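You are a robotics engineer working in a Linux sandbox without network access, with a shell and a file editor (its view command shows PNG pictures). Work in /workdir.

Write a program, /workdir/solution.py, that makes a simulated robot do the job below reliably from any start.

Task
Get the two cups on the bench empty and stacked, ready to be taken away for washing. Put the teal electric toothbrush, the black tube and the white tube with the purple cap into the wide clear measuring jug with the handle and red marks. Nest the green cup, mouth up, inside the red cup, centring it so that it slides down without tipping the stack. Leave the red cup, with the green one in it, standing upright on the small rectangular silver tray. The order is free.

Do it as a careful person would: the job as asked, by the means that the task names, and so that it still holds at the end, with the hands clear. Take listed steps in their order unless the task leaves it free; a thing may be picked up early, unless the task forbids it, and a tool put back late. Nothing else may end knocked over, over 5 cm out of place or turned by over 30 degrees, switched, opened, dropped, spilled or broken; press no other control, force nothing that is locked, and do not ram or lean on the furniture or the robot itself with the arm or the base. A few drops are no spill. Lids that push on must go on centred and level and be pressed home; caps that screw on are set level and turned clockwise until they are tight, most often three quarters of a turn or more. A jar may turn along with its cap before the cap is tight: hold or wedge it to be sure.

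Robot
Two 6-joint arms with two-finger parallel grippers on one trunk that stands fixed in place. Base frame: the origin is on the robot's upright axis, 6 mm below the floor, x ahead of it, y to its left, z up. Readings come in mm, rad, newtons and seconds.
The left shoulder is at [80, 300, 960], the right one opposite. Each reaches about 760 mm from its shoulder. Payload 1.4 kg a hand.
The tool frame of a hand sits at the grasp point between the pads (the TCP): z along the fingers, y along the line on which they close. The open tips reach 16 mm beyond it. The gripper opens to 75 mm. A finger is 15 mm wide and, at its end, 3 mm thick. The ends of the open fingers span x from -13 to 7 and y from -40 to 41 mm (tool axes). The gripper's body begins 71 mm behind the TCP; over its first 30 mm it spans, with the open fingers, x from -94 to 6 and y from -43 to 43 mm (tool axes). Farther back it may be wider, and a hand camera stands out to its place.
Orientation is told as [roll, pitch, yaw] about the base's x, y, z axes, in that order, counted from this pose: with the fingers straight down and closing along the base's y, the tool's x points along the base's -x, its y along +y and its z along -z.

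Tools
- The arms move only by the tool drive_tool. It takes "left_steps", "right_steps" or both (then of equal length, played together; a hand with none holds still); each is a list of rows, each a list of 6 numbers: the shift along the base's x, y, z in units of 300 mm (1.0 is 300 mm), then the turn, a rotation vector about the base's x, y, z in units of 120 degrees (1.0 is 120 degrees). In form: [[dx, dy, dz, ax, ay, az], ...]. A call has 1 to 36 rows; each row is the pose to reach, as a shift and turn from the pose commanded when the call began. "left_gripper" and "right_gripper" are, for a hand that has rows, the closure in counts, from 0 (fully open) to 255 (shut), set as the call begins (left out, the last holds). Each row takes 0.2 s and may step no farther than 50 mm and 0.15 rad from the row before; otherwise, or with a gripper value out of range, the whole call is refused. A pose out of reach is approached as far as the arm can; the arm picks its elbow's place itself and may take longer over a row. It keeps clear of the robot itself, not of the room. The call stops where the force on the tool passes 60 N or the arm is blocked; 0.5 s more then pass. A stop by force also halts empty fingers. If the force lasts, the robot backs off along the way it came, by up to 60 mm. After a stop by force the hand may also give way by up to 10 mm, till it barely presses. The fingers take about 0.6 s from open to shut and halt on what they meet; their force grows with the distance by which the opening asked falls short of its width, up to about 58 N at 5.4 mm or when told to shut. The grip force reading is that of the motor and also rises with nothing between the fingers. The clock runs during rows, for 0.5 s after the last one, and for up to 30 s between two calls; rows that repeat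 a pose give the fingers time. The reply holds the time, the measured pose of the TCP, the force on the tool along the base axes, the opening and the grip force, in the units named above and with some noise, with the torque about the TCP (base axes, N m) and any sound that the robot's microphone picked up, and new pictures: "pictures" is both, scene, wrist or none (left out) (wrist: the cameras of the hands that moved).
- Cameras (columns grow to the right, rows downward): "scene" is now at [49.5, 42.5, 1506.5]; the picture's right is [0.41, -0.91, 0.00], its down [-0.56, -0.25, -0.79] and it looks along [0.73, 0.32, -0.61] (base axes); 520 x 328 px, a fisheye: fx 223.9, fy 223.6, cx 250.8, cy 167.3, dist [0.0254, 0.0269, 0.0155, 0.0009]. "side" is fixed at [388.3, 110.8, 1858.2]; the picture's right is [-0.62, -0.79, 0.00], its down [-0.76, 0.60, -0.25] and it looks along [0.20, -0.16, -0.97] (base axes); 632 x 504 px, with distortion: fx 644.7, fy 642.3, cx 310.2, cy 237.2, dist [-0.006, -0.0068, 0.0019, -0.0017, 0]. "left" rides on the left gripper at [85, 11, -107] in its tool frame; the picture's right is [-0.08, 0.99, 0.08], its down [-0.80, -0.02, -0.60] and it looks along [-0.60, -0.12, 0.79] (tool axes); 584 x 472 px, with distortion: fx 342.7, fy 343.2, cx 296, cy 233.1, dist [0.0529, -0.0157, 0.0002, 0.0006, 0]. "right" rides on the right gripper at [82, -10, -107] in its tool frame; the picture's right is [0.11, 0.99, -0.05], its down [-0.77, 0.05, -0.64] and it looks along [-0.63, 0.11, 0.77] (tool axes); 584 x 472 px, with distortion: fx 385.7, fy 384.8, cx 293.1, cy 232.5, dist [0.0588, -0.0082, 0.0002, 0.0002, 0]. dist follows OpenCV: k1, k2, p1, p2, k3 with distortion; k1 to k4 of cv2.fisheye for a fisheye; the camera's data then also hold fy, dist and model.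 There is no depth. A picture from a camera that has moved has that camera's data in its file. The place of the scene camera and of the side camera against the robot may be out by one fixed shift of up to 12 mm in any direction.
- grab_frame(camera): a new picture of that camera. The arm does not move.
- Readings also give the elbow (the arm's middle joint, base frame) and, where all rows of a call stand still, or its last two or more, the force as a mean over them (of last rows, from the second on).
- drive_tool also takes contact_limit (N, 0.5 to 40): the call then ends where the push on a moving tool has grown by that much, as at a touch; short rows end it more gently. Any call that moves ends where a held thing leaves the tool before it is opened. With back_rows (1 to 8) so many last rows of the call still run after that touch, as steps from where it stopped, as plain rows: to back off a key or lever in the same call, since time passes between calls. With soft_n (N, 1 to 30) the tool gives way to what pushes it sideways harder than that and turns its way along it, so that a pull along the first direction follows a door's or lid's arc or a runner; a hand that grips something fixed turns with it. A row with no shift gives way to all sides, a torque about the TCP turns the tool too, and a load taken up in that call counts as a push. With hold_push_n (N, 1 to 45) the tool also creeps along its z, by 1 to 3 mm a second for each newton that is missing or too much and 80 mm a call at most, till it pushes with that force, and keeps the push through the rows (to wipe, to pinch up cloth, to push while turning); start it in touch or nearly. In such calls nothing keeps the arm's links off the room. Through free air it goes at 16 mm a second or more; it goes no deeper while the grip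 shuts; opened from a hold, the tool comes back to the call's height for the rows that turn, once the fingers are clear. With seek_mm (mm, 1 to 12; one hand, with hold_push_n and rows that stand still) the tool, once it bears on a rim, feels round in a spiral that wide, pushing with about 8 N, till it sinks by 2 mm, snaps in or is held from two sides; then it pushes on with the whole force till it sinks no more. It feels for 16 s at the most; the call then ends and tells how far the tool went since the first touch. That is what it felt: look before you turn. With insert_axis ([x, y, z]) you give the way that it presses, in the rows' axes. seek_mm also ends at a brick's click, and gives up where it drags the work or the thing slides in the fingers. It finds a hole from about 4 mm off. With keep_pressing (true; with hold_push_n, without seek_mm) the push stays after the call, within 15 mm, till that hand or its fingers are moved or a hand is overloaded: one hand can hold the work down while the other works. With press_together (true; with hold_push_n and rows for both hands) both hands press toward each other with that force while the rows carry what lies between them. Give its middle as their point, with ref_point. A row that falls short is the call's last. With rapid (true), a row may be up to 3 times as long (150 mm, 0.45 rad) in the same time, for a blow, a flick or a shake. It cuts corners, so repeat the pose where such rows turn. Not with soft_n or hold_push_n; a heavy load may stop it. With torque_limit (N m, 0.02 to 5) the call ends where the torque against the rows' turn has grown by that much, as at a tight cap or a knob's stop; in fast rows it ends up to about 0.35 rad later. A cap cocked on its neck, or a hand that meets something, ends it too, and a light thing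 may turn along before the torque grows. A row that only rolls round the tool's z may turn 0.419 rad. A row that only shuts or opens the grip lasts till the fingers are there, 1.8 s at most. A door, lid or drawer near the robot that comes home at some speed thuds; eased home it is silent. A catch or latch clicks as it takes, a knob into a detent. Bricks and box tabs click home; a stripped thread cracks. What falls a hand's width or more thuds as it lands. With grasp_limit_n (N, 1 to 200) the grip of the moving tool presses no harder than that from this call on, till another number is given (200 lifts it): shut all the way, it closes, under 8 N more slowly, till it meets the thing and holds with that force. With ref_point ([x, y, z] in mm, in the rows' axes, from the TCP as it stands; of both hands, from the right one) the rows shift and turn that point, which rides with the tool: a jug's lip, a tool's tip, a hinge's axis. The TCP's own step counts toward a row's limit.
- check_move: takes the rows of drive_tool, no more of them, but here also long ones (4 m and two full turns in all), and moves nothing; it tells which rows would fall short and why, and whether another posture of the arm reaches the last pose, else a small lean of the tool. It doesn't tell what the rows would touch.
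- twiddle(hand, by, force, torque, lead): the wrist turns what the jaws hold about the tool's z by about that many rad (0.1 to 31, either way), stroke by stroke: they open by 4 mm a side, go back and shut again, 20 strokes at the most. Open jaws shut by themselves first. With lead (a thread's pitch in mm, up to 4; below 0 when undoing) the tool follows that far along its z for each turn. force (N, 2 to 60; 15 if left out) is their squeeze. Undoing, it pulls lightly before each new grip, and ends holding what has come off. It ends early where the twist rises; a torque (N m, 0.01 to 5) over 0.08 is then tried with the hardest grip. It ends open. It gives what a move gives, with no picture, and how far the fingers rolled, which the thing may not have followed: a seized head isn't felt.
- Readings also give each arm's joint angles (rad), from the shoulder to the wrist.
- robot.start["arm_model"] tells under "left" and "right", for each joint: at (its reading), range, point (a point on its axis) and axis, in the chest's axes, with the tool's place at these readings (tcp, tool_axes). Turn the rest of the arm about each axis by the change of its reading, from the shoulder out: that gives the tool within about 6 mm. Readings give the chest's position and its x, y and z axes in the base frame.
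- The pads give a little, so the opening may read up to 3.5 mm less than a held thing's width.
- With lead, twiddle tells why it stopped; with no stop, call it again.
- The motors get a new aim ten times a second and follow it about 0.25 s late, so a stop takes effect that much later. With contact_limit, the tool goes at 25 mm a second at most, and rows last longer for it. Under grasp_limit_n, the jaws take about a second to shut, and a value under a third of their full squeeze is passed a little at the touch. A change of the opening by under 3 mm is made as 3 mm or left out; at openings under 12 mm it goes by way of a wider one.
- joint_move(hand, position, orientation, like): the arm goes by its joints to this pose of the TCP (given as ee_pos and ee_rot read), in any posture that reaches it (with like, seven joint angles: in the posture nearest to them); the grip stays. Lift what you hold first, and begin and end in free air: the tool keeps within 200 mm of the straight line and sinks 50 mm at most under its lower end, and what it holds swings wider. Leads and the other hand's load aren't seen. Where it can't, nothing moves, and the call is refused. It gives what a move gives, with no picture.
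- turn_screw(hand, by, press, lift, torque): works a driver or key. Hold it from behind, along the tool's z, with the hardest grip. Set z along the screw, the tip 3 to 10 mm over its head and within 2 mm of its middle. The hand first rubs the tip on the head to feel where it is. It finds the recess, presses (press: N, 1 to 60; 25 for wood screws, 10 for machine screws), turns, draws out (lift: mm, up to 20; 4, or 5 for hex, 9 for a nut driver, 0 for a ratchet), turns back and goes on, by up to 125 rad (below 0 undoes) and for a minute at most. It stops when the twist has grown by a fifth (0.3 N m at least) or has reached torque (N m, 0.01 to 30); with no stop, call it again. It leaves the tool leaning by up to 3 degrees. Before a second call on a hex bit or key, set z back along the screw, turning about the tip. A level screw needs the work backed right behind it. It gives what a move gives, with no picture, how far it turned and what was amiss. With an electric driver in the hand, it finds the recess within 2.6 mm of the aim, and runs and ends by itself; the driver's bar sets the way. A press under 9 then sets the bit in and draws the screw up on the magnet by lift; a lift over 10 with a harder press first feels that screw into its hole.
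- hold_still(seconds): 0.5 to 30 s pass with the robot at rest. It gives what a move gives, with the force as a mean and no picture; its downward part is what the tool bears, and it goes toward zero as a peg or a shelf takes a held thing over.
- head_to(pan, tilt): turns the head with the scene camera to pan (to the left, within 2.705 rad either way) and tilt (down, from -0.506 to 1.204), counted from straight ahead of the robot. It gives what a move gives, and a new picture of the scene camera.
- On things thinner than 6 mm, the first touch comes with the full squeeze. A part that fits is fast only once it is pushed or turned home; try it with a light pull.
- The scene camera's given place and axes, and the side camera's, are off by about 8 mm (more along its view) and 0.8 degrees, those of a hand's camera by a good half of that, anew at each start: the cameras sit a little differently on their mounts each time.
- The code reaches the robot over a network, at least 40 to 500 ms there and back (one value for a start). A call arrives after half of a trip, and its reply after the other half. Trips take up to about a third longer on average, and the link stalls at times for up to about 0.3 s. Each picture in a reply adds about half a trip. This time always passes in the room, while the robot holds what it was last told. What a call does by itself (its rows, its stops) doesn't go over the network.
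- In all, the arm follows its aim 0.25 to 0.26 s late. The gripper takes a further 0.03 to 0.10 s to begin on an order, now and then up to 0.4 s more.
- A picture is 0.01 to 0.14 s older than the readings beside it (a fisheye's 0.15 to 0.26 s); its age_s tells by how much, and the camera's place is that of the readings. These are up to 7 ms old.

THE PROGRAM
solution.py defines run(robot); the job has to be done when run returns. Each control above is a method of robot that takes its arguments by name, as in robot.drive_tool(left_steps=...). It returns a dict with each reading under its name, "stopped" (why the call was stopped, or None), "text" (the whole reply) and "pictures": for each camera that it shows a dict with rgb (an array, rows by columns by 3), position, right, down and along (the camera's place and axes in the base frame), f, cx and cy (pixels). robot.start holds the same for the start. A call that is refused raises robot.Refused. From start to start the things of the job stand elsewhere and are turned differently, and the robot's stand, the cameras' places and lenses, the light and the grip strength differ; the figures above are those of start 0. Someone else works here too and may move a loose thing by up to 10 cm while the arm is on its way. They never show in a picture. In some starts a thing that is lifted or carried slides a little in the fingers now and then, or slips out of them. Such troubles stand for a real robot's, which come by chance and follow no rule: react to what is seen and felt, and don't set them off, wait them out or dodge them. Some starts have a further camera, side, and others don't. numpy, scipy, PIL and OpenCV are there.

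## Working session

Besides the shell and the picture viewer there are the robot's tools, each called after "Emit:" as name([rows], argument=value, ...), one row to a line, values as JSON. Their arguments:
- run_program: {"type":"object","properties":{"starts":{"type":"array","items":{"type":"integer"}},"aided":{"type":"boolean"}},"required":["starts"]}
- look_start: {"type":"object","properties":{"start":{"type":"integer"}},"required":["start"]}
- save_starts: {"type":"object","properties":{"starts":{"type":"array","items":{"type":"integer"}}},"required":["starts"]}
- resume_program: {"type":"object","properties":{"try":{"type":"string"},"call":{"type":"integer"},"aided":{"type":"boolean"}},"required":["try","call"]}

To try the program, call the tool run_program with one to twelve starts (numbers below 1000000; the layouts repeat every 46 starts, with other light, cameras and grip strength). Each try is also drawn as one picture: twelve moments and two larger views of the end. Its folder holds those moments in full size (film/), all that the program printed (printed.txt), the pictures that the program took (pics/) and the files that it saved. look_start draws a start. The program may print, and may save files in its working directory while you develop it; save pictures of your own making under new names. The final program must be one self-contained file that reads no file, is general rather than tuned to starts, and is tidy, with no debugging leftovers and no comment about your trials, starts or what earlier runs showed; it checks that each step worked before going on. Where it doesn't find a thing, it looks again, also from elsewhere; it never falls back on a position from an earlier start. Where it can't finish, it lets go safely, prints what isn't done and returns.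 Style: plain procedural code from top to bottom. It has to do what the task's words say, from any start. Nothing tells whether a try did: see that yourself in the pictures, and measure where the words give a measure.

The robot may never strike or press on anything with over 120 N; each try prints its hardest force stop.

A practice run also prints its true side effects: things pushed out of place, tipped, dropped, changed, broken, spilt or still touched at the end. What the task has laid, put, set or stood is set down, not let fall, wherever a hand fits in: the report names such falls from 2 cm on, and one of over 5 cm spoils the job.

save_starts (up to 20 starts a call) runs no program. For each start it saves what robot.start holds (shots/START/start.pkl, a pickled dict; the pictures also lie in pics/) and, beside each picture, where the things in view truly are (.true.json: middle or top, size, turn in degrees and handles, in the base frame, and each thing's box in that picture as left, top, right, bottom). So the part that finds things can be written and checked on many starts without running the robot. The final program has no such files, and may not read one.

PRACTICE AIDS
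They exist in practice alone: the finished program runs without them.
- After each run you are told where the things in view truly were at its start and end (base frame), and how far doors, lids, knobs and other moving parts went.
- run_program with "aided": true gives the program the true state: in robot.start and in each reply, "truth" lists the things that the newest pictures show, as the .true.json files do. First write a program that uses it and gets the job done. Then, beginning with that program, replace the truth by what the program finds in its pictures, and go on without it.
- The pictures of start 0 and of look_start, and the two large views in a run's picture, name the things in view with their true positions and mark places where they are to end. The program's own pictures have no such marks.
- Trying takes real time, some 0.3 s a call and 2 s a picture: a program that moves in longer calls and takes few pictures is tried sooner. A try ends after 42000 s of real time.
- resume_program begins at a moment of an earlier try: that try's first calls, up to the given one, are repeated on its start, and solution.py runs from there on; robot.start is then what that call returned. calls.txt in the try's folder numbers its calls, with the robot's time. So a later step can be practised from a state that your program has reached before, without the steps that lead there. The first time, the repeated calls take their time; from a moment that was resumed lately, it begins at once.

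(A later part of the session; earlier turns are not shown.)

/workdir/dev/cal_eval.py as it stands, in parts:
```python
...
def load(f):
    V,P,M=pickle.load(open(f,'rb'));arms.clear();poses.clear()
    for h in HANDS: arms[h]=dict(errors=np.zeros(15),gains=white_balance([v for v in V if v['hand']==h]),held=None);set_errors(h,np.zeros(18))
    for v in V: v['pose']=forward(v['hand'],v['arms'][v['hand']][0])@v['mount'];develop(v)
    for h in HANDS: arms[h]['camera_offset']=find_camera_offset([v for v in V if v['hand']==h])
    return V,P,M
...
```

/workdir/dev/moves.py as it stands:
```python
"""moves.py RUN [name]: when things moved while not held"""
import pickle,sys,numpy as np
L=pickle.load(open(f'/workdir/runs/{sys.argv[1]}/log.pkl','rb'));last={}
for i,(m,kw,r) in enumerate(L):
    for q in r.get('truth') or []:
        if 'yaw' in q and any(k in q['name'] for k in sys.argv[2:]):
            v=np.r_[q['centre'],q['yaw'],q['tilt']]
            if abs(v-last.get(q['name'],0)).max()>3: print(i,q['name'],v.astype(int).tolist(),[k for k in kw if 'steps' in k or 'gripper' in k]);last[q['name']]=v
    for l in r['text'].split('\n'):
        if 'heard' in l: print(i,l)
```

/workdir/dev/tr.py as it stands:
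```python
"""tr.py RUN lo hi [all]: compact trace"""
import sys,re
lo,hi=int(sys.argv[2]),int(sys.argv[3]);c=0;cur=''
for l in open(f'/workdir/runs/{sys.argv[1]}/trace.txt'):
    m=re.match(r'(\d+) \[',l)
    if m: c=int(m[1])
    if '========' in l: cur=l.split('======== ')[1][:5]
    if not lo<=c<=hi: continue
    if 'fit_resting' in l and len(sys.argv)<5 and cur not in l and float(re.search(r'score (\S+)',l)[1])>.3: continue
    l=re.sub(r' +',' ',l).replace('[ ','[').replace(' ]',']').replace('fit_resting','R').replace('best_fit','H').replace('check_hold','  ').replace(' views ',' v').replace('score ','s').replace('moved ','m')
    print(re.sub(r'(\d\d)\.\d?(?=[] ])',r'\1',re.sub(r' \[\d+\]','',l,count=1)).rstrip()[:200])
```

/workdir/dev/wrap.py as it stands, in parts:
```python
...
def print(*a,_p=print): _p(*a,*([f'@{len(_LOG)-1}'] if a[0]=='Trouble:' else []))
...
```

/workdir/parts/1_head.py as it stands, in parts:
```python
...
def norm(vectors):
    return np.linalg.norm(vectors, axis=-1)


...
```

```bash
cd /workdir; python3 dev/tr.py 020_start21 0 300 all | grep -E "R jug|Trouble|====" | cut -c1-110 | head -24; python3 dev/moves.py 020_start21 measuring; echo; python3 dev/tr.py 020_start11 56 110 | grep -v lead | cut -c1-110;  python3 dev/moves.py 020_start11 "hair gel" measuring
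```

```text
50 R jug [777 -237 888] tilt 0.0 err [98 64 -3.5] ttilt 0 s0.27 m334 v18
83 R jug [802 263 887] tilt 0.0 err [123 567 -2.7] ttilt 0 s0.27 m4.6 v13
Trouble: the jug can't be found @83
92 R jug [780 -206 887] tilt 0.0 err [101 96 -3.1] ttilt 0 s0.29 m27 v3
92 plan_move ======== white tube right cost 37 width 47 [604 -127 934] h30 p70 stop None
96 R jug [777 -211 889] tilt 0.0 err [98 91 -0.7] ttilt 0 s0.19 m6.5 v1
Trouble: not seen where expected: jug @96
110 R jug [672 -301 889] tilt 0.0 err [-85 31 -0.3] ttilt 0 s0.41 m9.2 v6
110 plan_move ======== white tube right cost 10 width 47 [604 -127 934] h30 p55 stop None
113 R jug [673 -298 888] tilt 0.0 err [-85 33 -1.7] ttilt 0 s0.17 m3.3 v1
Trouble: not seen where expected: jug @113
126 R jug [765 -347 891] tilt 0.0 err [6.1 -13 0.9] ttilt 0 s0.32 m5.6 v6
126 plan_move ======== white tube right cost 32 width 47 [604 -127 934] h30 p65 stop None
130 R jug [762 -343 891] tilt 0.0 err [3.6 -10 1.1] ttilt 0 s0.41 m4.4 v1
137 R jug [763 -341 892] tilt 0.0 err [4.6 -7.8 1.8] ttilt 0 s0.43 m6.4 v3
153 R jug [762 -346 888] tilt 0.0 err [3.3 -12 -1.6] ttilt 0 s0.35 m3.9 v1
159 R jug [760 -339 890] tilt 0.0 err [1.4 -6.7 0.1] ttilt 0 s0.37 m8.7 v3
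168 R jug [760 -335 889] tilt 0.0 err [0.8 -2.5 -0.4] ttilt 0 s0.39 m4.2 v2
171 R jug [760 -336 889] tilt 0.0 err [0.7 -2.8 -0.3] ttilt 0 s0.38 m3.9 v2
175 R jug [757 -336 891] tilt 0.0 err [-2. -2.8 1.7] ttilt 0 s0.35 m5.3 v2
181 R jug [764 -339 893] tilt 0.0 err [4.9 -6.5 3.] ttilt 0 s0.34 m4.6 v2
181 plan_move ======== toothbrush right cost 6.4 width 8 [529 -32 985] h-8 p95 stop None
184 R jug [760 -338 889] tilt 0.0 err [1.1 -5.7 -1.1] ttilt 0 s0.37 m1.6 v1
191 R jug [761 -337 890] tilt 0.0 err [2.1 -4. -0.] ttilt 0 s0.38 m2.7 v3
0 measuring jug [665, -304, 892, -174, 0] []
109 measuring jug [744, -336, 892, -162, 0] ['right_steps']

58 R white [542 -143 878] tilt 0.0 err [0.1 0.8 1.8] ttilt 0 dyaw 1 s0.61 m0.7 v3
61 R white [543 -143 878] tilt 0.0 err [1. 1. 1.7] ttilt 0 dyaw 3 s0.49 m0.9 v2
63 set_fingers right 0 -> 6.8 F 16.3
66 H white [549 -143 901] tilt 4.3 err [5.1 -0.7 -3.1] ttilt 1 dyaw 4 s0.50 m10 v2
66    True gap 6.8 hold [-0.8 -0.9 122] h2 p48
74 H white [654 -155 1049] tilt 15 err [2.2 -1.7 2.] ttilt 17 dyaw 3 s0.42 m6.6 v3
74    True gap 6.5 hold [-1.8 0.1 116] h1 p50
81 H white [653 -151 1032] tilt 17 err [5. -2.9 0.4] ttilt 18 dyaw 0 s0.37 m3.6 v2
81    False gap 6.5 hold [-1.8 0.1 116] h1 p50
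86 H white [661 -147 963] tilt 11 err [5.8 -0.6 -18] ttilt 11 dyaw -1 s0.30 m21 v2
86    False gap 6.5 hold [-1.8 0.1 116] h1 p50
90 H white [667 -140 882] tilt 7.0 err [0.9 3.5 -16] ttilt 4 dyaw -1 s0.26 m23 v2
90    True gap 6.5 hold [-2.2 1.3 135] h-2 p50
Trouble: the white tube doesn't go in @91
98 H white [646 -201 1031] tilt 19 err [9.4 -2.7 -25] ttilt 17 dyaw -2 s0.36 m17 v3
98    True gap 6.5 hold [0.7 -2.4 145] h6 p49
105 H white [637 -149 1035] tilt 17 err [8.6 0.7 -22] ttilt 16 dyaw 7 s0.49 m6.4 v2
105    False gap 6.5 hold [0.7 -2.4 145] h6 p49
109 H white [643 -143 981] tilt 8.9 err [3.4 4.2 -24] ttilt 10 dyaw -6 s0.39 m8.8 v2
109    False gap 6.5 hold [0.7 -2.4 145] h6 p49
0 measuring jug [671, -161, 890, 91, 0] []
0 hair gel tube [543, -143, 880, 33, 0] []
64 hair gel tube [545, -141, 908, 33, 1] ['right_steps']
70 hair gel tube [653, -153, 1051, 10, 17] ['right_steps']
75 hair gel tube [648, -150, 1041, 11, 17] ['right_steps']
76 hair gel tube [647, -150, 1033, 11, 17] ['right_steps']
82 hair gel tube [656, -146, 990, 11, 12] ['right_steps']
84 hair gel tube [657, -146, 986, 11, 11] ['right_steps']
87 hair gel tube [669, -142, 906, 12, 4] ['right_steps']
88 hair gel tube [668, -143, 902, 12, 4] ['right_steps']
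91 hair gel tube [644, -150, 1056, 11, 17] ['right_steps']
94 hair gel tube [638, -198, 1061, 1, 17] ['right_steps']
99 hair gel tube [632, -150, 1072, 14, 16] ['right_steps']
100 hair gel tube [632, -149, 1061, 14, 16] ['right_steps']
101 hair gel tube [631, -149, 1065, 14, 16] ['right_steps']
106 hair gel tube [641, -146, 1013, 14, 10] ['right_steps']
110 hair gel tube [659, -142, 926, 14, 3] ['right_steps']
111 hair gel tube [659, -143, 922, 14, 3] ['right_steps']
114 hair gel tube [659, -143, 914, 15, 3] ['right_steps']
115 hair gel tube [660, -149, 884, 25, 0] ['right_steps', 'right_gripper']
202 hair gel tube [654, -139, 885, 27, 8] ['right_steps']
208 hair gel tube [657, -143, 884, 27, 4] ['right_steps', 'right_gripper']
```

```bash
cd /workdir; for r in runs/01[569]* runs/020*; do echo $(basename $r) $(grep -m1 "==== white" $r/trace.txt | tr -s ' ' | sed 's/.*width//;s/\[.*\]//;s/stop.*//') $(grep -m1 "set_fingers .* 0 ->" $r/trace.txt | sed 's/.*->//'); done | paste - - - ; printf 'def run(robot):\n    robot.hold_still(seconds=0.5)\n' > solution.py
```

```text
015_start1 14 h46 p45 10.3 F 13.0	015_start6 47 h32 p45 43.6 F 9.8	016_start17 14 h14 p50 9.9 F 9.8
016_start2 47 h58 p45 43.7 F 12.3	016_start20 13 h11 p60 9.2 F 16.0	016_start3 47 h50 p50 45.5 F 10.0
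016_start4 47 h52 p55 45.4 F 9.9	016_start5 46 h74 p45 42.0 F 10.6	016_start7 47 h-20 p40 45.4 F 9.1
016_start8 15 h6 p40 10.4 F 12.9	019_start10 12 h-51 p70 7.2 F 26.6	019_start11 14 h34 p50 6.5 F 14.7
019_start12 47 h3 p45 42.9 F 11.0	019_start13 47 h-1 p45 43.9 F 9.0	019_start14 47 h48 p45 41.8 F 10.9
019_start9 14 h9 p45 9.9 F 10.0	020_start10 11 h-52 p80 6.8 F 32.8	020_start11 14 h34 p50 6.8 F 16.3
020_start12 47 h3 p45 42.1 F 13.0	020_start13 47 h-1 p45 43.9 F 9.6	020_start14 47 h48 p45 41.8 F 11.2
020_start15 14 h2 p50 10.8 F 13.4	020_start16 14 h34 p50 11.1 F 8.5	020_start18 46 h43 p45 41.6 F 10.0
020_start19 47 h33 p45 44.0 F 11.2	020_start21 47 h30 p70 46.4 F 13.2	020_start22 47 h5 p55 45.2 F 9.6
020_start9 14 h9 p45 10.3 F 16.7		
```

Emit:
resume_program(try="020_start11", call=66)

```text
start 11: the program ran to its end; ended at 256 s after 1 calls; force stops 0; side effects: hair gel tube broken; hair gel tube is still touched; picture: runs/021_start11/film.png
truly, at the start (base frame, mm): electric toothbrush middle [553.0, 41.0, 926.0], turned 100.0 degrees; measuring jug middle [671.0, -161.0, 890.0], turned 91.0 degrees; face wash tube middle [664.0, 18.0, 917.0], turned 80.0 degrees; hair gel tube middle [543.0, -143.0, 880.0], turned 33.0 degrees; rinse mug middle [553.0, 41.0, 860.0], turned 100.0 degrees; red cup middle [664.0, 18.0, 865.0], turned 80.0 degrees; jewellery tray middle [600.0, 219.0, 825.0], turned 163.0 degrees; gold bangle middle [612.0, 457.0, 822.0], turned 91.0 degrees; silver locket middle [611.0, 537.0, 823.0], turned 91.0 degrees; toothbrush head middle [561.0, 42.0, 1022.0], turned to 0.0 degrees (shut 0.0, open 360.0); polish drawer middle [627.0, 454.0, 695.0], slid to 0.0 (shut 0.0, open 240.0); wide middle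 drawer middle [633.0, -48.0, 714.0], slid to 0.0 (shut 0.0, open 240.0); roller drawer middle [641.0, -550.0, 695.0], slid to 0.0 (shut 0.0, open 240.0); water beaker middle [809.0, 326.0, 882.0], turned 91.0 degrees; lipstick cap middle [774.0, -124.0, 869.0], turned -124.0 degrees; lipstick middle [774.0, -124.0, 851.0], turned -124.0 degrees
truly, at the end (base frame, mm): electric toothbrush middle [553.0, 41.0, 926.0], turned 100.0 degrees; measuring jug middle [671.0, -161.0, 890.0], turned 91.0 degrees; face wash tube middle [664.0, 18.0, 917.0], turned 80.0 degrees; hair gel tube middle [545.0, -141.0, 908.0], turned 33.0 degrees; rinse mug middle [553.0, 41.0, 860.0], turned 100.0 degrees; red cup middle [664.0, 18.0, 865.0], turned 80.0 degrees; jewellery tray middle [600.0, 219.0, 825.0], turned 163.0 degrees; toothbrush button middle [571.0, 44.0, 917.0], slid to -0.0 (shut 0.0, open 3.0); toothbrush head middle [561.0, 42.0, 1022.0], turned to 0.0 degrees (shut 0.0, open 360.0); lipstick cap middle [774.0, -124.0, 869.0], turned -124.0 degrees; lipstick middle [774.0, -124.0, 851.0], turned -124.0 degrees; wide middle drawer middle [633.0, -48.0, 714.0], slid to 0.0 (shut 0.0, open 240.0); wax tin middle [831.0, -42.0, 850.0], turned -119.0 degrees; red nail tips middle [853.0, -235.0, 831.0], turned -138.0 degrees; plum nail tips middle [814.0, -381.0, 831.0], turned -89.0 degrees; nail polish cap middle [795.0, -471.0, 872.0], turned -89.0 degrees
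truly, parts that move: toothbrush head turns from 0 (shut) to 360 (open) degrees: 0 at the start, 0 to 0 on the way, 0 at the end; polish drawer slides from 0 (shut) to 240 (open) mm: 0 at the start, 0 to 0 on the way, 0 at the end; wide middle drawer slides from 0 (shut) to 240 (open) mm: 0 at the start, 0 to 0 on the way, 0 at the end; roller drawer slides from 0 (shut) to 240 (open) mm: 0 at the start, 0 to 0 on the way, 0 at the end; toothbrush button slides from 0 (shut) to 3 (open) mm: -0 at the start, -0 to -0 on the way, -0 at the end
```

```bash
cd /workdir; python3 - <<'E'
import pickle
L=pickle.load(open('runs/020_start11/log.pkl','rb'))
for i in (62,63,64):
    m,kw,r=L[i];print(i,{k:v for k,v in kw.items() if 'steps' not in k},r['t'],r['right_ee_pos'],r['right_finger_gap'],r['right_grip_force'],[l for l in r['text'].split('\n')[19:] if 'chest' not in l and 'head' not in l],[q for q in r['truth'] if 'hair gel' in q['name']])
E
for r in runs/01[56]* runs/020*; do echo $(basename $r) $(grep -m1 "==== black" $r/trace.txt | tr -s ' ' | sed 's/.*width//;s/\[.*\]//;s/stop.*//') $(grep -A30 -m1 "==== black" $r/trace.txt | grep -m1 "set_fingers .* 0 ->" | sed 's/.*->//'); done | paste - - -
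cat > solution.py <<'E'
def run(robot):
    for gap in (24,20,16,12.5,9):
        r=robot.drive_tool(right_steps=[[0]*6]*6,right_gripper=round(255*(1-gap/75)),grasp_limit_n=15)
        print(gap,r["right_finger_gap"],r["right_grip_force"],end=" | ")
    r=robot.drive_tool(right_steps=[[0]*6]*6,right_gripper=255,grasp_limit_n=15,pictures="wrist")
    print(r["right_finger_gap"],r["right_grip_force"])
    robot.grab_frame(camera="left")
E
```

```text
62 {} 248.1 [541.5, -143.5, 934.9] 35.9 0.1 ["right joints allow a turn about the tool's z of: [2.269, -1.745]"] [{'name': 'hair gel tube', 'centre': [543.0, -143.0, 880.0], 'size': [49.0, 35.0, 125.0], 'yaw': 33.0, 'tilt': 0, 'foot_top_z': [817.0, 942.0]}]
63 {'grasp_limit_n': 15, 'right_gripper': 255} 251.8 [542.3, -142.7, 934.7] 6.8 16.3 ["right joints allow a turn about the tool's z of: [2.269, -1.745]"] [{'name': 'hair gel tube', 'centre': [543.0, -142.0, 880.0], 'size': [49.0, 35.0, 125.0], 'yaw': 32.0, 'tilt': 1, 'foot_top_z': [817.0, 943.0]}]
64 {} 254.1 [544.2, -141.5, 963.3] 6.8 16.0 ["right joints allow a turn about the tool's z of: [2.269, -1.745]"] [{'name': 'hair gel tube', 'centre': [545.0, -141.0, 908.0], 'size': [49.0, 35.0, 125.0], 'yaw': 33.0, 'tilt': 1, 'foot_top_z': [845.0, 971.0]}]
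015_start1 55 h-31 p100 55.9 F 16.4	015_start6 55 h6 p85 53.9 F 16.4	016_start17 55 56.2 F 15.6
016_start2 13 h69 p85 16.1 F 16.0	016_start20 55 h32 p95 54.3 F 17.1	016_start3 55 h13 p80 56.4 F 18.5
016_start4 55 h32 p100	016_start5 55 h8 p85 56.4 F 16.4	016_start7 55 h-7 p80 54.3 F 16.0
016_start8 55 h1 p85 54.1 F 16.0	020_start10 16 h106 p30	020_start11 55 h-3 p85 56.2 F 16.4
020_start12 55 56.4 F 16.6	020_start13 55 h-8 p85 56.9 F 16.5	020_start14 55 h16 p80 56.5 F 19.2
020_start15 55 h2 p85 56.8 F 16.5	020_start16 7 h66 p95 9.7 F 26.6	020_start18 55 h18 p85 56.4 F 16.9
020_start19 55 h-18 p80 56.8 F 16.7	020_start21 16 h80 p30	020_start22 55 h3 p85 56.3 F 16.7
020_start9 55 h-6 p85 55.9 F 15.9		
```

Emit:
resume_program(try="020_start11", call=62)

```text
start 11: the program ran to its end; ended at 260 s after 7 calls; force stops 0; side effects: hair gel tube broken; hair gel tube is still touched; picture: runs/022_start11/film.png
truly, at the start (base frame, mm): electric toothbrush middle [553.0, 41.0, 926.0], turned 100.0 degrees; measuring jug middle [671.0, -161.0, 890.0], turned 91.0 degrees; face wash tube middle [664.0, 18.0, 917.0], turned 80.0 degrees; hair gel tube middle [543.0, -143.0, 880.0], turned 33.0 degrees; rinse mug middle [553.0, 41.0, 860.0], turned 100.0 degrees; red cup middle [664.0, 18.0, 865.0], turned 80.0 degrees; jewellery tray middle [600.0, 219.0, 825.0], turned 163.0 degrees; gold bangle middle [612.0, 457.0, 822.0], turned 91.0 degrees; silver locket middle [611.0, 537.0, 823.0], turned 91.0 degrees; toothbrush head middle [561.0, 42.0, 1022.0], turned to 0.0 degrees (shut 0.0, open 360.0); polish drawer middle [627.0, 454.0, 695.0], slid to 0.0 (shut 0.0, open 240.0); wide middle drawer middle [633.0, -48.0, 714.0], slid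 to 0.0 (shut 0.0, open 240.0); roller drawer middle [641.0, -550.0, 695.0], slid to 0.0 (shut 0.0, open 240.0); water beaker middle [809.0, 326.0, 882.0], turned 91.0 degrees; lipstick cap middle [774.0, -124.0, 869.0], turned -124.0 degrees; lipstick middle [774.0, -124.0, 851.0], turned -124.0 degrees
truly, at the end (base frame, mm): electric toothbrush middle [553.0, 41.0, 926.0], turned 100.0 degrees; measuring jug middle [671.0, -161.0, 890.0], turned 91.0 degrees; face wash tube middle [664.0, 18.0, 917.0], turned 80.0 degrees; hair gel tube middle [543.0, -143.0, 880.0], turned 33.0 degrees; rinse mug middle [553.0, 41.0, 860.0], turned 100.0 degrees; red cup middle [664.0, 18.0, 865.0], turned 80.0 degrees; jewellery tray middle [600.0, 219.0, 825.0], turned 163.0 degrees; toothbrush button middle [571.0, 44.0, 917.0], slid to -0.0 (shut 0.0, open 3.0); toothbrush head middle [561.0, 42.0, 1022.0], turned to 0.0 degrees (shut 0.0, open 360.0); lipstick cap middle [774.0, -124.0, 869.0], turned -124.0 degrees; lipstick middle [774.0, -124.0, 851.0], turned -124.0 degrees; wide middle drawer middle [633.0, -48.0, 714.0], slid to 0.0 (shut 0.0, open 240.0); wax tin middle [831.0, -42.0, 850.0], turned -119.0 degrees; red nail tips middle [853.0, -235.0, 831.0], turned -138.0 degrees; plum nail tips middle [814.0, -381.0, 831.0], turned -89.0 degrees; nail polish cap middle [795.0, -471.0, 872.0], turned -89.0 degrees
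truly, parts that move: toothbrush head turns from 0 (shut) to 360 (open) degrees: 0 at the start, 0 to 0 on the way, 0 at the end; polish drawer slides from 0 (shut) to 240 (open) mm: 0 at the start, 0 to 0 on the way, 0 at the end; wide middle drawer slides from 0 (shut) to 240 (open) mm: 0 at the start, 0 to 0 on the way, 0 at the end; roller drawer slides from 0 (shut) to 240 (open) mm: 0 at the start, 0 to 0 on the way, 0 at the end; toothbrush button slides from 0 (shut) to 3 (open) mm: -0 at the start, -0 to -0 on the way, -0 at the end
24 24.2 0.0 | 20 21.3 0.1 | 16 15.6 0.1 | 12.5 12.5 0.0 | 9 9.6 0.0 | 5.7 18.3
```

```bash
cd /workdir; cat > solution.py <<'E'
def run(robot):
    dz,F=(-7,30) if robot.start.get("truth") else (0,6)
    r=robot.drive_tool(right_steps=[[0,0,dz/300,0,0,0]]*4)
    r=robot.drive_tool(right_steps=[[0]*6]*12,right_gripper=255,grasp_limit_n=F)
    print(dz,F,r["right_ee_pos"],r["right_finger_gap"],r["right_grip_force"])
E
```

```text
(no output)
```

Emit:
resume_program(try="020_start11", call=62, aided=true)

```text
start 11: the program ran to its end; ended at 254 s after 2 calls; force stops 0; side effects: hair gel tube broken; hair gel tube is still touched; picture: runs/023_start11/film.png
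truly, at the start (base frame, mm): electric toothbrush middle [553.0, 41.0, 926.0], turned 100.0 degrees; measuring jug middle [671.0, -161.0, 890.0], turned 91.0 degrees; face wash tube middle [664.0, 18.0, 917.0], turned 80.0 degrees; hair gel tube middle [543.0, -143.0, 880.0], turned 33.0 degrees; rinse mug middle [553.0, 41.0, 860.0], turned 100.0 degrees; red cup middle [664.0, 18.0, 865.0], turned 80.0 degrees; jewellery tray middle [600.0, 219.0, 825.0], turned 163.0 degrees; gold bangle middle [612.0, 457.0, 822.0], turned 91.0 degrees; silver locket middle [611.0, 537.0, 823.0], turned 91.0 degrees; toothbrush head middle [561.0, 42.0, 1022.0], turned to 0.0 degrees (shut 0.0, open 360.0); polish drawer middle [627.0, 454.0, 695.0], slid to 0.0 (shut 0.0, open 240.0); wide middle drawer middle [633.0, -48.0, 714.0], slid to 0.0 (shut 0.0, open 240.0); roller drawer middle [641.0, -550.0, 695.0], slid to 0.0 (shut 0.0, open 240.0); water beaker middle [809.0, 326.0, 882.0], turned 91.0 degrees; lipstick cap middle [774.0, -124.0, 869.0], turned -124.0 degrees; lipstick middle [774.0, -124.0, 851.0], turned -124.0 degrees
truly, at the end (base frame, mm): electric toothbrush middle [553.0, 41.0, 926.0], turned 100.0 degrees; measuring jug middle [671.0, -161.0, 890.0], turned 91.0 degrees; face wash tube middle [664.0, 18.0, 917.0], turned 80.0 degrees; hair gel tube middle [544.0, -144.0, 880.0], turned 35.0 degrees; rinse mug middle [553.0, 41.0, 860.0], turned 100.0 degrees; red cup middle [664.0, 18.0, 865.0], turned 80.0 degrees; jewellery tray middle [600.0, 219.0, 825.0], turned 163.0 degrees; toothbrush button middle [571.0, 44.0, 917.0], slid to -0.0 (shut 0.0, open 3.0); toothbrush head middle [561.0, 42.0, 1022.0], turned to 0.0 degrees (shut 0.0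, open 360.0); lipstick cap middle [774.0, -124.0, 869.0], turned -124.0 degrees; lipstick middle [774.0, -124.0, 851.0], turned -124.0 degrees; wide middle drawer middle [633.0, -48.0, 714.0], slid to 0.0 (shut 0.0, open 240.0); wax tin middle [831.0, -42.0, 850.0], turned -119.0 degrees; red nail tips middle [853.0, -235.0, 831.0], turned -138.0 degrees; plum nail tips middle [814.0, -381.0, 831.0], turned -89.0 degrees; nail polish cap middle [795.0, -471.0, 872.0], turned -89.0 degrees
truly, parts that move: toothbrush head turns from 0 (shut) to 360 (open) degrees: 0 at the start, 0 to 0 on the way, 0 at the end; polish drawer slides from 0 (shut) to 240 (open) mm: 0 at the start, 0 to 0 on the way, 0 at the end; wide middle drawer slides from 0 (shut) to 240 (open) mm: 0 at the start, 0 to 0 on the way, 0 at the end; roller drawer slides from 0 (shut) to 240 (open) mm: 0 at the start, 0 to 0 on the way, 0 at the end; toothbrush button slides from 0 (shut) to 3 (open) mm: -0 at the start, -0 to -0 on the way, -0 at the end
-7 30 [546.3, -141.3, 932.3] 3.9 27.6
```

Emit:
resume_program(try="020_start11", call=62)

```text
start 11: the program ran to its end; ended at 254 s after 2 calls; force stops 0; side effects: hair gel tube is still touched; picture: runs/024_start11/film.png
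truly, at the start (base frame, mm): electric toothbrush middle [553.0, 41.0, 926.0], turned 100.0 degrees; measuring jug middle [671.0, -161.0, 890.0], turned 91.0 degrees; face wash tube middle [664.0, 18.0, 917.0], turned 80.0 degrees; hair gel tube middle [543.0, -143.0, 880.0], turned 33.0 degrees; rinse mug middle [553.0, 41.0, 860.0], turned 100.0 degrees; red cup middle [664.0, 18.0, 865.0], turned 80.0 degrees; jewellery tray middle [600.0, 219.0, 825.0], turned 163.0 degrees; gold bangle middle [612.0, 457.0, 822.0], turned 91.0 degrees; silver locket middle [611.0, 537.0, 823.0], turned 91.0 degrees; toothbrush head middle [561.0, 42.0, 1022.0], turned to 0.0 degrees (shut 0.0, open 360.0); polish drawer middle [627.0, 454.0, 695.0], slid to 0.0 (shut 0.0, open 240.0); wide middle drawer middle [633.0, -48.0, 714.0], slid to 0.0 (shut 0.0, open 240.0); roller drawer middle [641.0, -550.0, 695.0], slid to 0.0 (shut 0.0, open 240.0); water beaker middle [809.0, 326.0, 882.0], turned 91.0 degrees; lipstick cap middle [774.0, -124.0, 869.0], turned -124.0 degrees; lipstick middle [774.0, -124.0, 851.0], turned -124.0 degrees
truly, at the end (base frame, mm): electric toothbrush middle [553.0, 41.0, 926.0], turned 100.0 degrees; measuring jug middle [671.0, -161.0, 890.0], turned 91.0 degrees; face wash tube middle [664.0, 18.0, 917.0], turned 80.0 degrees; hair gel tube middle [543.0, -143.0, 880.0], turned 33.0 degrees; rinse mug middle [553.0, 41.0, 860.0], turned 100.0 degrees; red cup middle [664.0, 18.0, 865.0], turned 80.0 degrees; jewellery tray middle [600.0, 219.0, 825.0], turned 163.0 degrees; toothbrush button middle [571.0, 44.0, 917.0], slid to -0.0 (shut 0.0, open 3.0); toothbrush head middle [561.0, 42.0, 1022.0], turned to 0.0 degrees (shut 0.0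, open 360.0); lipstick cap middle [774.0, -124.0, 869.0], turned -124.0 degrees; lipstick middle [774.0, -124.0, 851.0], turned -124.0 degrees; wide middle drawer middle [633.0, -48.0, 714.0], slid to 0.0 (shut 0.0, open 240.0); wax tin middle [831.0, -42.0, 850.0], turned -119.0 degrees; red nail tips middle [853.0, -235.0, 831.0], turned -138.0 degrees; plum nail tips middle [814.0, -381.0, 831.0], turned -89.0 degrees; nail polish cap middle [795.0, -471.0, 872.0], turned -89.0 degrees
truly, parts that move: toothbrush head turns from 0 (shut) to 360 (open) degrees: 0 at the start, 0 to 0 on the way, 0 at the end; polish drawer slides from 0 (shut) to 240 (open) mm: 0 at the start, 0 to 0 on the way, 0 at the end; wide middle drawer slides from 0 (shut) to 240 (open) mm: 0 at the start, 0 to 0 on the way, 0 at the end; roller drawer slides from 0 (shut) to 240 (open) mm: 0 at the start, 0 to 0 on the way, 0 at the end; toothbrush button slides from 0 (shut) to 3 (open) mm: -0 at the start, -0 to -0 on the way, -0 at the end
0 6 [542.2, -142.8, 934.8] 9.6 5.8
```

```bash
cd /workdir; for s in 9 11 12 16; do grep -E "set_fingers .* 0 ->" runs/020_start$s/trace.txt | cut -d' ' -f1,4,7 | paste -s; done; cat > solution.py <<'E'
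import numpy as np
def run(robot):
    h="right"
    def go(dz=0,n=4,**k):
        r=robot.drive_tool(**{h+"_steps":[[0,0,dz/300*min((i+1)/4,1),0,0,0] for i in range(n)]},**k)
        P=np.array(r[h+"_ee_pos"]);q=min((q for q in r["truth"] if "tube" in q["name"]),key=lambda q:np.linalg.norm(P[:2]-q["centre"][:2]))
        return r[h+"_finger_gap"],r[h+"_grip_force"],round(P[2]-q["centre"][2])
    print("shut",go(n=12,right_gripper=255,grasp_limit_n=7))
    for F in (7,4,3,2,1.3):
        go(right_gripper=255,grasp_limit_n=F);print(F,go(20,6),end=" ");go(-20,6)
    print()
    for F in (7,9,11,13,15,18,22,27,35,58):
        print(F,go(right_gripper=255,grasp_limit_n=F)[:2],end=" ")
E
```

```text
68 right 10.3	115 right 7.2	166 right 55.9	216 left 6.8	261 left 5.7
63 right 6.8	134 right 7.0	179 right 56.2	255 left 5.7	302 left 3.6
68 right 42.1	116 right 6.8	161 left 56.4	210 right 56.7	262 left 6.0	328 left 5.7	464 left 9.6
91 right 11.1	141 right 6.5	190 right 9.7	242 left 4.9	288 left 3.2
```

Emit:
resume_program(try="020_start11", call=62, aided=true)

```text
start 11: the program ran to its end; ended at 295 s after 26 calls; force stops 0; side effects: hair gel tube broken; hair gel tube is still touched; picture: runs/025_start11/film.png
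truly, at the start (base frame, mm): electric toothbrush middle [553.0, 41.0, 926.0], turned 100.0 degrees; measuring jug middle [671.0, -161.0, 890.0], turned 91.0 degrees; face wash tube middle [664.0, 18.0, 917.0], turned 80.0 degrees; hair gel tube middle [543.0, -143.0, 880.0], turned 33.0 degrees; rinse mug middle [553.0, 41.0, 860.0], turned 100.0 degrees; red cup middle [664.0, 18.0, 865.0], turned 80.0 degrees; jewellery tray middle [600.0, 219.0, 825.0], turned 163.0 degrees; gold bangle middle [612.0, 457.0, 822.0], turned 91.0 degrees; silver locket middle [611.0, 537.0, 823.0], turned 91.0 degrees; toothbrush head middle [561.0, 42.0, 1022.0], turned to 0.0 degrees (shut 0.0, open 360.0); polish drawer middle [627.0, 454.0, 695.0], slid to 0.0 (shut 0.0, open 240.0); wide middle drawer middle [633.0, -48.0, 714.0], slid to 0.0 (shut 0.0, open 240.0); roller drawer middle [641.0, -550.0, 695.0], slid to 0.0 (shut 0.0, open 240.0); water beaker middle [809.0, 326.0, 882.0], turned 91.0 degrees; lipstick cap middle [774.0, -124.0, 869.0], turned -124.0 degrees; lipstick middle [774.0, -124.0, 851.0], turned -124.0 degrees
truly, at the end (base frame, mm): electric toothbrush middle [553.0, 41.0, 926.0], turned 100.0 degrees; measuring jug middle [671.0, -161.0, 890.0], turned 91.0 degrees; face wash tube middle [664.0, 18.0, 917.0], turned 80.0 degrees; hair gel tube middle [544.0, -141.0, 880.0], turned 35.0 degrees; rinse mug middle [553.0, 41.0, 860.0], turned 100.0 degrees; red cup middle [664.0, 18.0, 865.0], turned 80.0 degrees; jewellery tray middle [600.0, 219.0, 825.0], turned 163.0 degrees; toothbrush button middle [571.0, 44.0, 917.0], slid to -0.0 (shut 0.0, open 3.0); toothbrush head middle [561.0, 42.0, 1022.0], turned to 0.0 degrees (shut 0.0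, open 360.0); lipstick cap middle [774.0, -124.0, 869.0], turned -124.0 degrees; lipstick middle [774.0, -124.0, 851.0], turned -124.0 degrees; wide middle drawer middle [633.0, -48.0, 714.0], slid to 0.0 (shut 0.0, open 240.0); wax tin middle [831.0, -42.0, 850.0], turned -119.0 degrees; red nail tips middle [853.0, -235.0, 831.0], turned -138.0 degrees; plum nail tips middle [814.0, -381.0, 831.0], turned -89.0 degrees; nail polish cap middle [795.0, -471.0, 872.0], turned -89.0 degrees
truly, parts that move: toothbrush head turns from 0 (shut) to 360 (open) degrees: 0 at the start, 0 to 0 on the way, 0 at the end; polish drawer slides from 0 (shut) to 240 (open) mm: 0 at the start, 0 to 0 on the way, 0 at the end; wide middle drawer slides from 0 (shut) to 240 (open) mm: 0 at the start, 0 to 0 on the way, 0 at the end; roller drawer slides from 0 (shut) to 240 (open) mm: 0 at the start, 0 to 0 on the way, 0 at the end; toothbrush button slides from 0 (shut) to 3 (open) mm: -0 at the start, -0 to -0 on the way, -0 at the end
shut (9.6, 5.4, 55)
7 (9.6, 6.1, 56) 4 (9.6, 6.4, 55) 3 (9.6, 5.6, 56) 2 (9.6, 6.3, 56) 1.3 (6.2, 6.0, 56) 
7 (6.2, 5.8) 9 (6.2, 5.7) 11 (5.7, 9.2) 13 (5.7, 9.6) 15 (5.5, 14.6) 18 (5.5, 15.4) 22 (5.2, 20.6) 27 (4.4, 23.7) 35 (3.6, 30.3) 58 (3.4, 57.4)
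```

```bash
cd /workdir; cat > solution.py <<'E'
def run(robot):
    dz,Fs=(-12,(7,13,18,24)) if robot.start.get("truth") else (7,(7,))
    r=robot.drive_tool(right_steps=[[0,0,dz/300,0,0,0]]*4)
    for F in Fs:
        r=robot.drive_tool(right_steps=[[0]*6]*12,right_gripper=255,grasp_limit_n=F)
        print(dz,F,r["right_ee_pos"],r["right_finger_gap"],r["right_grip_force"])
E
```

```text
(no output)
```

Emit:
resume_program(try="020_start11", call=62, aided=true)

```text
start 11: the program ran to its end; ended at 263 s after 5 calls; force stops 0; side effects: hair gel tube broken; hair gel tube is still touched; picture: runs/026_start11/film.png
truly, at the start (base frame, mm): electric toothbrush middle [553.0, 41.0, 926.0], turned 100.0 degrees; measuring jug middle [671.0, -161.0, 890.0], turned 91.0 degrees; face wash tube middle [664.0, 18.0, 917.0], turned 80.0 degrees; hair gel tube middle [543.0, -143.0, 880.0], turned 33.0 degrees; rinse mug middle [553.0, 41.0, 860.0], turned 100.0 degrees; red cup middle [664.0, 18.0, 865.0], turned 80.0 degrees; jewellery tray middle [600.0, 219.0, 825.0], turned 163.0 degrees; gold bangle middle [612.0, 457.0, 822.0], turned 91.0 degrees; silver locket middle [611.0, 537.0, 823.0], turned 91.0 degrees; toothbrush head middle [561.0, 42.0, 1022.0], turned to 0.0 degrees (shut 0.0, open 360.0); polish drawer middle [627.0, 454.0, 695.0], slid to 0.0 (shut 0.0, open 240.0); wide middle drawer middle [633.0, -48.0, 714.0], slid to 0.0 (shut 0.0, open 240.0); roller drawer middle [641.0, -550.0, 695.0], slid to 0.0 (shut 0.0, open 240.0); water beaker middle [809.0, 326.0, 882.0], turned 91.0 degrees; lipstick cap middle [774.0, -124.0, 869.0], turned -124.0 degrees; lipstick middle [774.0, -124.0, 851.0], turned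 -124.0 degrees
truly, at the end (base frame, mm): electric toothbrush middle [553.0, 41.0, 926.0], turned 100.0 degrees; measuring jug middle [671.0, -161.0, 890.0], turned 91.0 degrees; face wash tube middle [664.0, 18.0, 917.0], turned 80.0 degrees; hair gel tube middle [544.0, -143.0, 880.0], turned 34.0 degrees; rinse mug middle [553.0, 41.0, 860.0], turned 100.0 degrees; red cup middle [664.0, 18.0, 865.0], turned 80.0 degrees; jewellery tray middle [600.0, 219.0, 825.0], turned 163.0 degrees; toothbrush button middle [571.0, 44.0, 917.0], slid to -0.0 (shut 0.0, open 3.0); toothbrush head middle [561.0, 42.0, 1022.0], turned to 0.0 degrees (shut 0.0, open 360.0); lipstick cap middle [774.0, -124.0, 869.0], turned -124.0 degrees; lipstick middle [774.0, -124.0, 851.0], turned -124.0 degrees; wide middle drawer middle [633.0, -48.0, 714.0], slid to 0.0 (shut 0.0, open 240.0); wax tin middle [831.0, -42.0, 850.0], turned -119.0 degrees; red nail tips middle [853.0, -235.0, 831.0], turned -138.0 degrees; plum nail tips middle [814.0, -381.0, 831.0], turned -89.0 degrees; nail polish cap middle [795.0, -471.0, 872.0], turned -89.0 degrees
truly, parts that move: toothbrush head turns from 0 (shut) to 360 (open) degrees: 0 at the start, 0 to 0 on the way, 0 at the end; polish drawer slides from 0 (shut) to 240 (open) mm: 0 at the start, 0 to 0 on the way, 0 at the end; wide middle drawer slides from 0 (shut) to 240 (open) mm: 0 at the start, 0 to 0 on the way, 0 at the end; roller drawer slides from 0 (shut) to 240 (open) mm: 0 at the start, 0 to 0 on the way, 0 at the end; toothbrush button slides from 0 (shut) to 3 (open) mm: -0 at the start, -0 to -0 on the way, -0 at the end
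-12 7 [545.9, -141.1, 928.2] 5.2 9.8
-12 13 [545.9, -141.1, 928.2] 5.2 9.4
-12 18 [546.0, -141.0, 928.2] 4.9 15.2
-12 24 [546.0, -141.2, 928.2] 4.7 21.5
```

Emit:
resume_program(try="020_start11", call=62)

```text
start 11: the program ran to its end; ended at 255 s after 2 calls; force stops 0; side effects: hair gel tube broken; hair gel tube is still touched; picture: runs/027_start11/film.png
truly, at the start (base frame, mm): electric toothbrush middle [553.0, 41.0, 926.0], turned 100.0 degrees; measuring jug middle [671.0, -161.0, 890.0], turned 91.0 degrees; face wash tube middle [664.0, 18.0, 917.0], turned 80.0 degrees; hair gel tube middle [543.0, -143.0, 880.0], turned 33.0 degrees; rinse mug middle [553.0, 41.0, 860.0], turned 100.0 degrees; red cup middle [664.0, 18.0, 865.0], turned 80.0 degrees; jewellery tray middle [600.0, 219.0, 825.0], turned 163.0 degrees; gold bangle middle [612.0, 457.0, 822.0], turned 91.0 degrees; silver locket middle [611.0, 537.0, 823.0], turned 91.0 degrees; toothbrush head middle [561.0, 42.0, 1022.0], turned to 0.0 degrees (shut 0.0, open 360.0); polish drawer middle [627.0, 454.0, 695.0], slid to 0.0 (shut 0.0, open 240.0); wide middle drawer middle [633.0, -48.0, 714.0], slid to 0.0 (shut 0.0, open 240.0); roller drawer middle [641.0, -550.0, 695.0], slid to 0.0 (shut 0.0, open 240.0); water beaker middle [809.0, 326.0, 882.0], turned 91.0 degrees; lipstick cap middle [774.0, -124.0, 869.0], turned -124.0 degrees; lipstick middle [774.0, -124.0, 851.0], turned -124.0 degrees
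truly, at the end (base frame, mm): electric toothbrush middle [553.0, 41.0, 926.0], turned 100.0 degrees; measuring jug middle [671.0, -161.0, 890.0], turned 91.0 degrees; face wash tube middle [664.0, 18.0, 917.0], turned 80.0 degrees; hair gel tube middle [543.0, -143.0, 880.0], turned 34.0 degrees; rinse mug middle [553.0, 41.0, 860.0], turned 100.0 degrees; red cup middle [664.0, 18.0, 865.0], turned 80.0 degrees; jewellery tray middle [600.0, 219.0, 825.0], turned 163.0 degrees; toothbrush button middle [571.0, 44.0, 917.0], slid to -0.0 (shut 0.0, open 3.0); toothbrush head middle [561.0, 42.0, 1022.0], turned to 0.0 degrees (shut 0.0, open 360.0); lipstick cap middle [774.0, -124.0, 869.0], turned -124.0 degrees; lipstick middle [774.0, -124.0, 851.0], turned -124.0 degrees; wide middle drawer middle [633.0, -48.0, 714.0], slid to 0.0 (shut 0.0, open 240.0); wax tin middle [831.0, -42.0, 850.0], turned -119.0 degrees; red nail tips middle [853.0, -235.0, 831.0], turned -138.0 degrees; plum nail tips middle [814.0, -381.0, 831.0], turned -89.0 degrees; nail polish cap middle [795.0, -471.0, 872.0], turned -89.0 degrees
truly, parts that move: toothbrush head turns from 0 (shut) to 360 (open) degrees: 0 at the start, 0 to 0 on the way, 0 at the end; polish drawer slides from 0 (shut) to 240 (open) mm: 0 at the start, 0 to 0 on the way, 0 at the end; wide middle drawer slides from 0 (shut) to 240 (open) mm: 0 at the start, 0 to 0 on the way, 0 at the end; roller drawer slides from 0 (shut) to 240 (open) mm: 0 at the start, 0 to 0 on the way, 0 at the end; toothbrush button slides from 0 (shut) to 3 (open) mm: -0 at the start, -0 to -0 on the way, -0 at the end
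7 7 [544.7, -141.9, 941.9] 5.2 7.1
```

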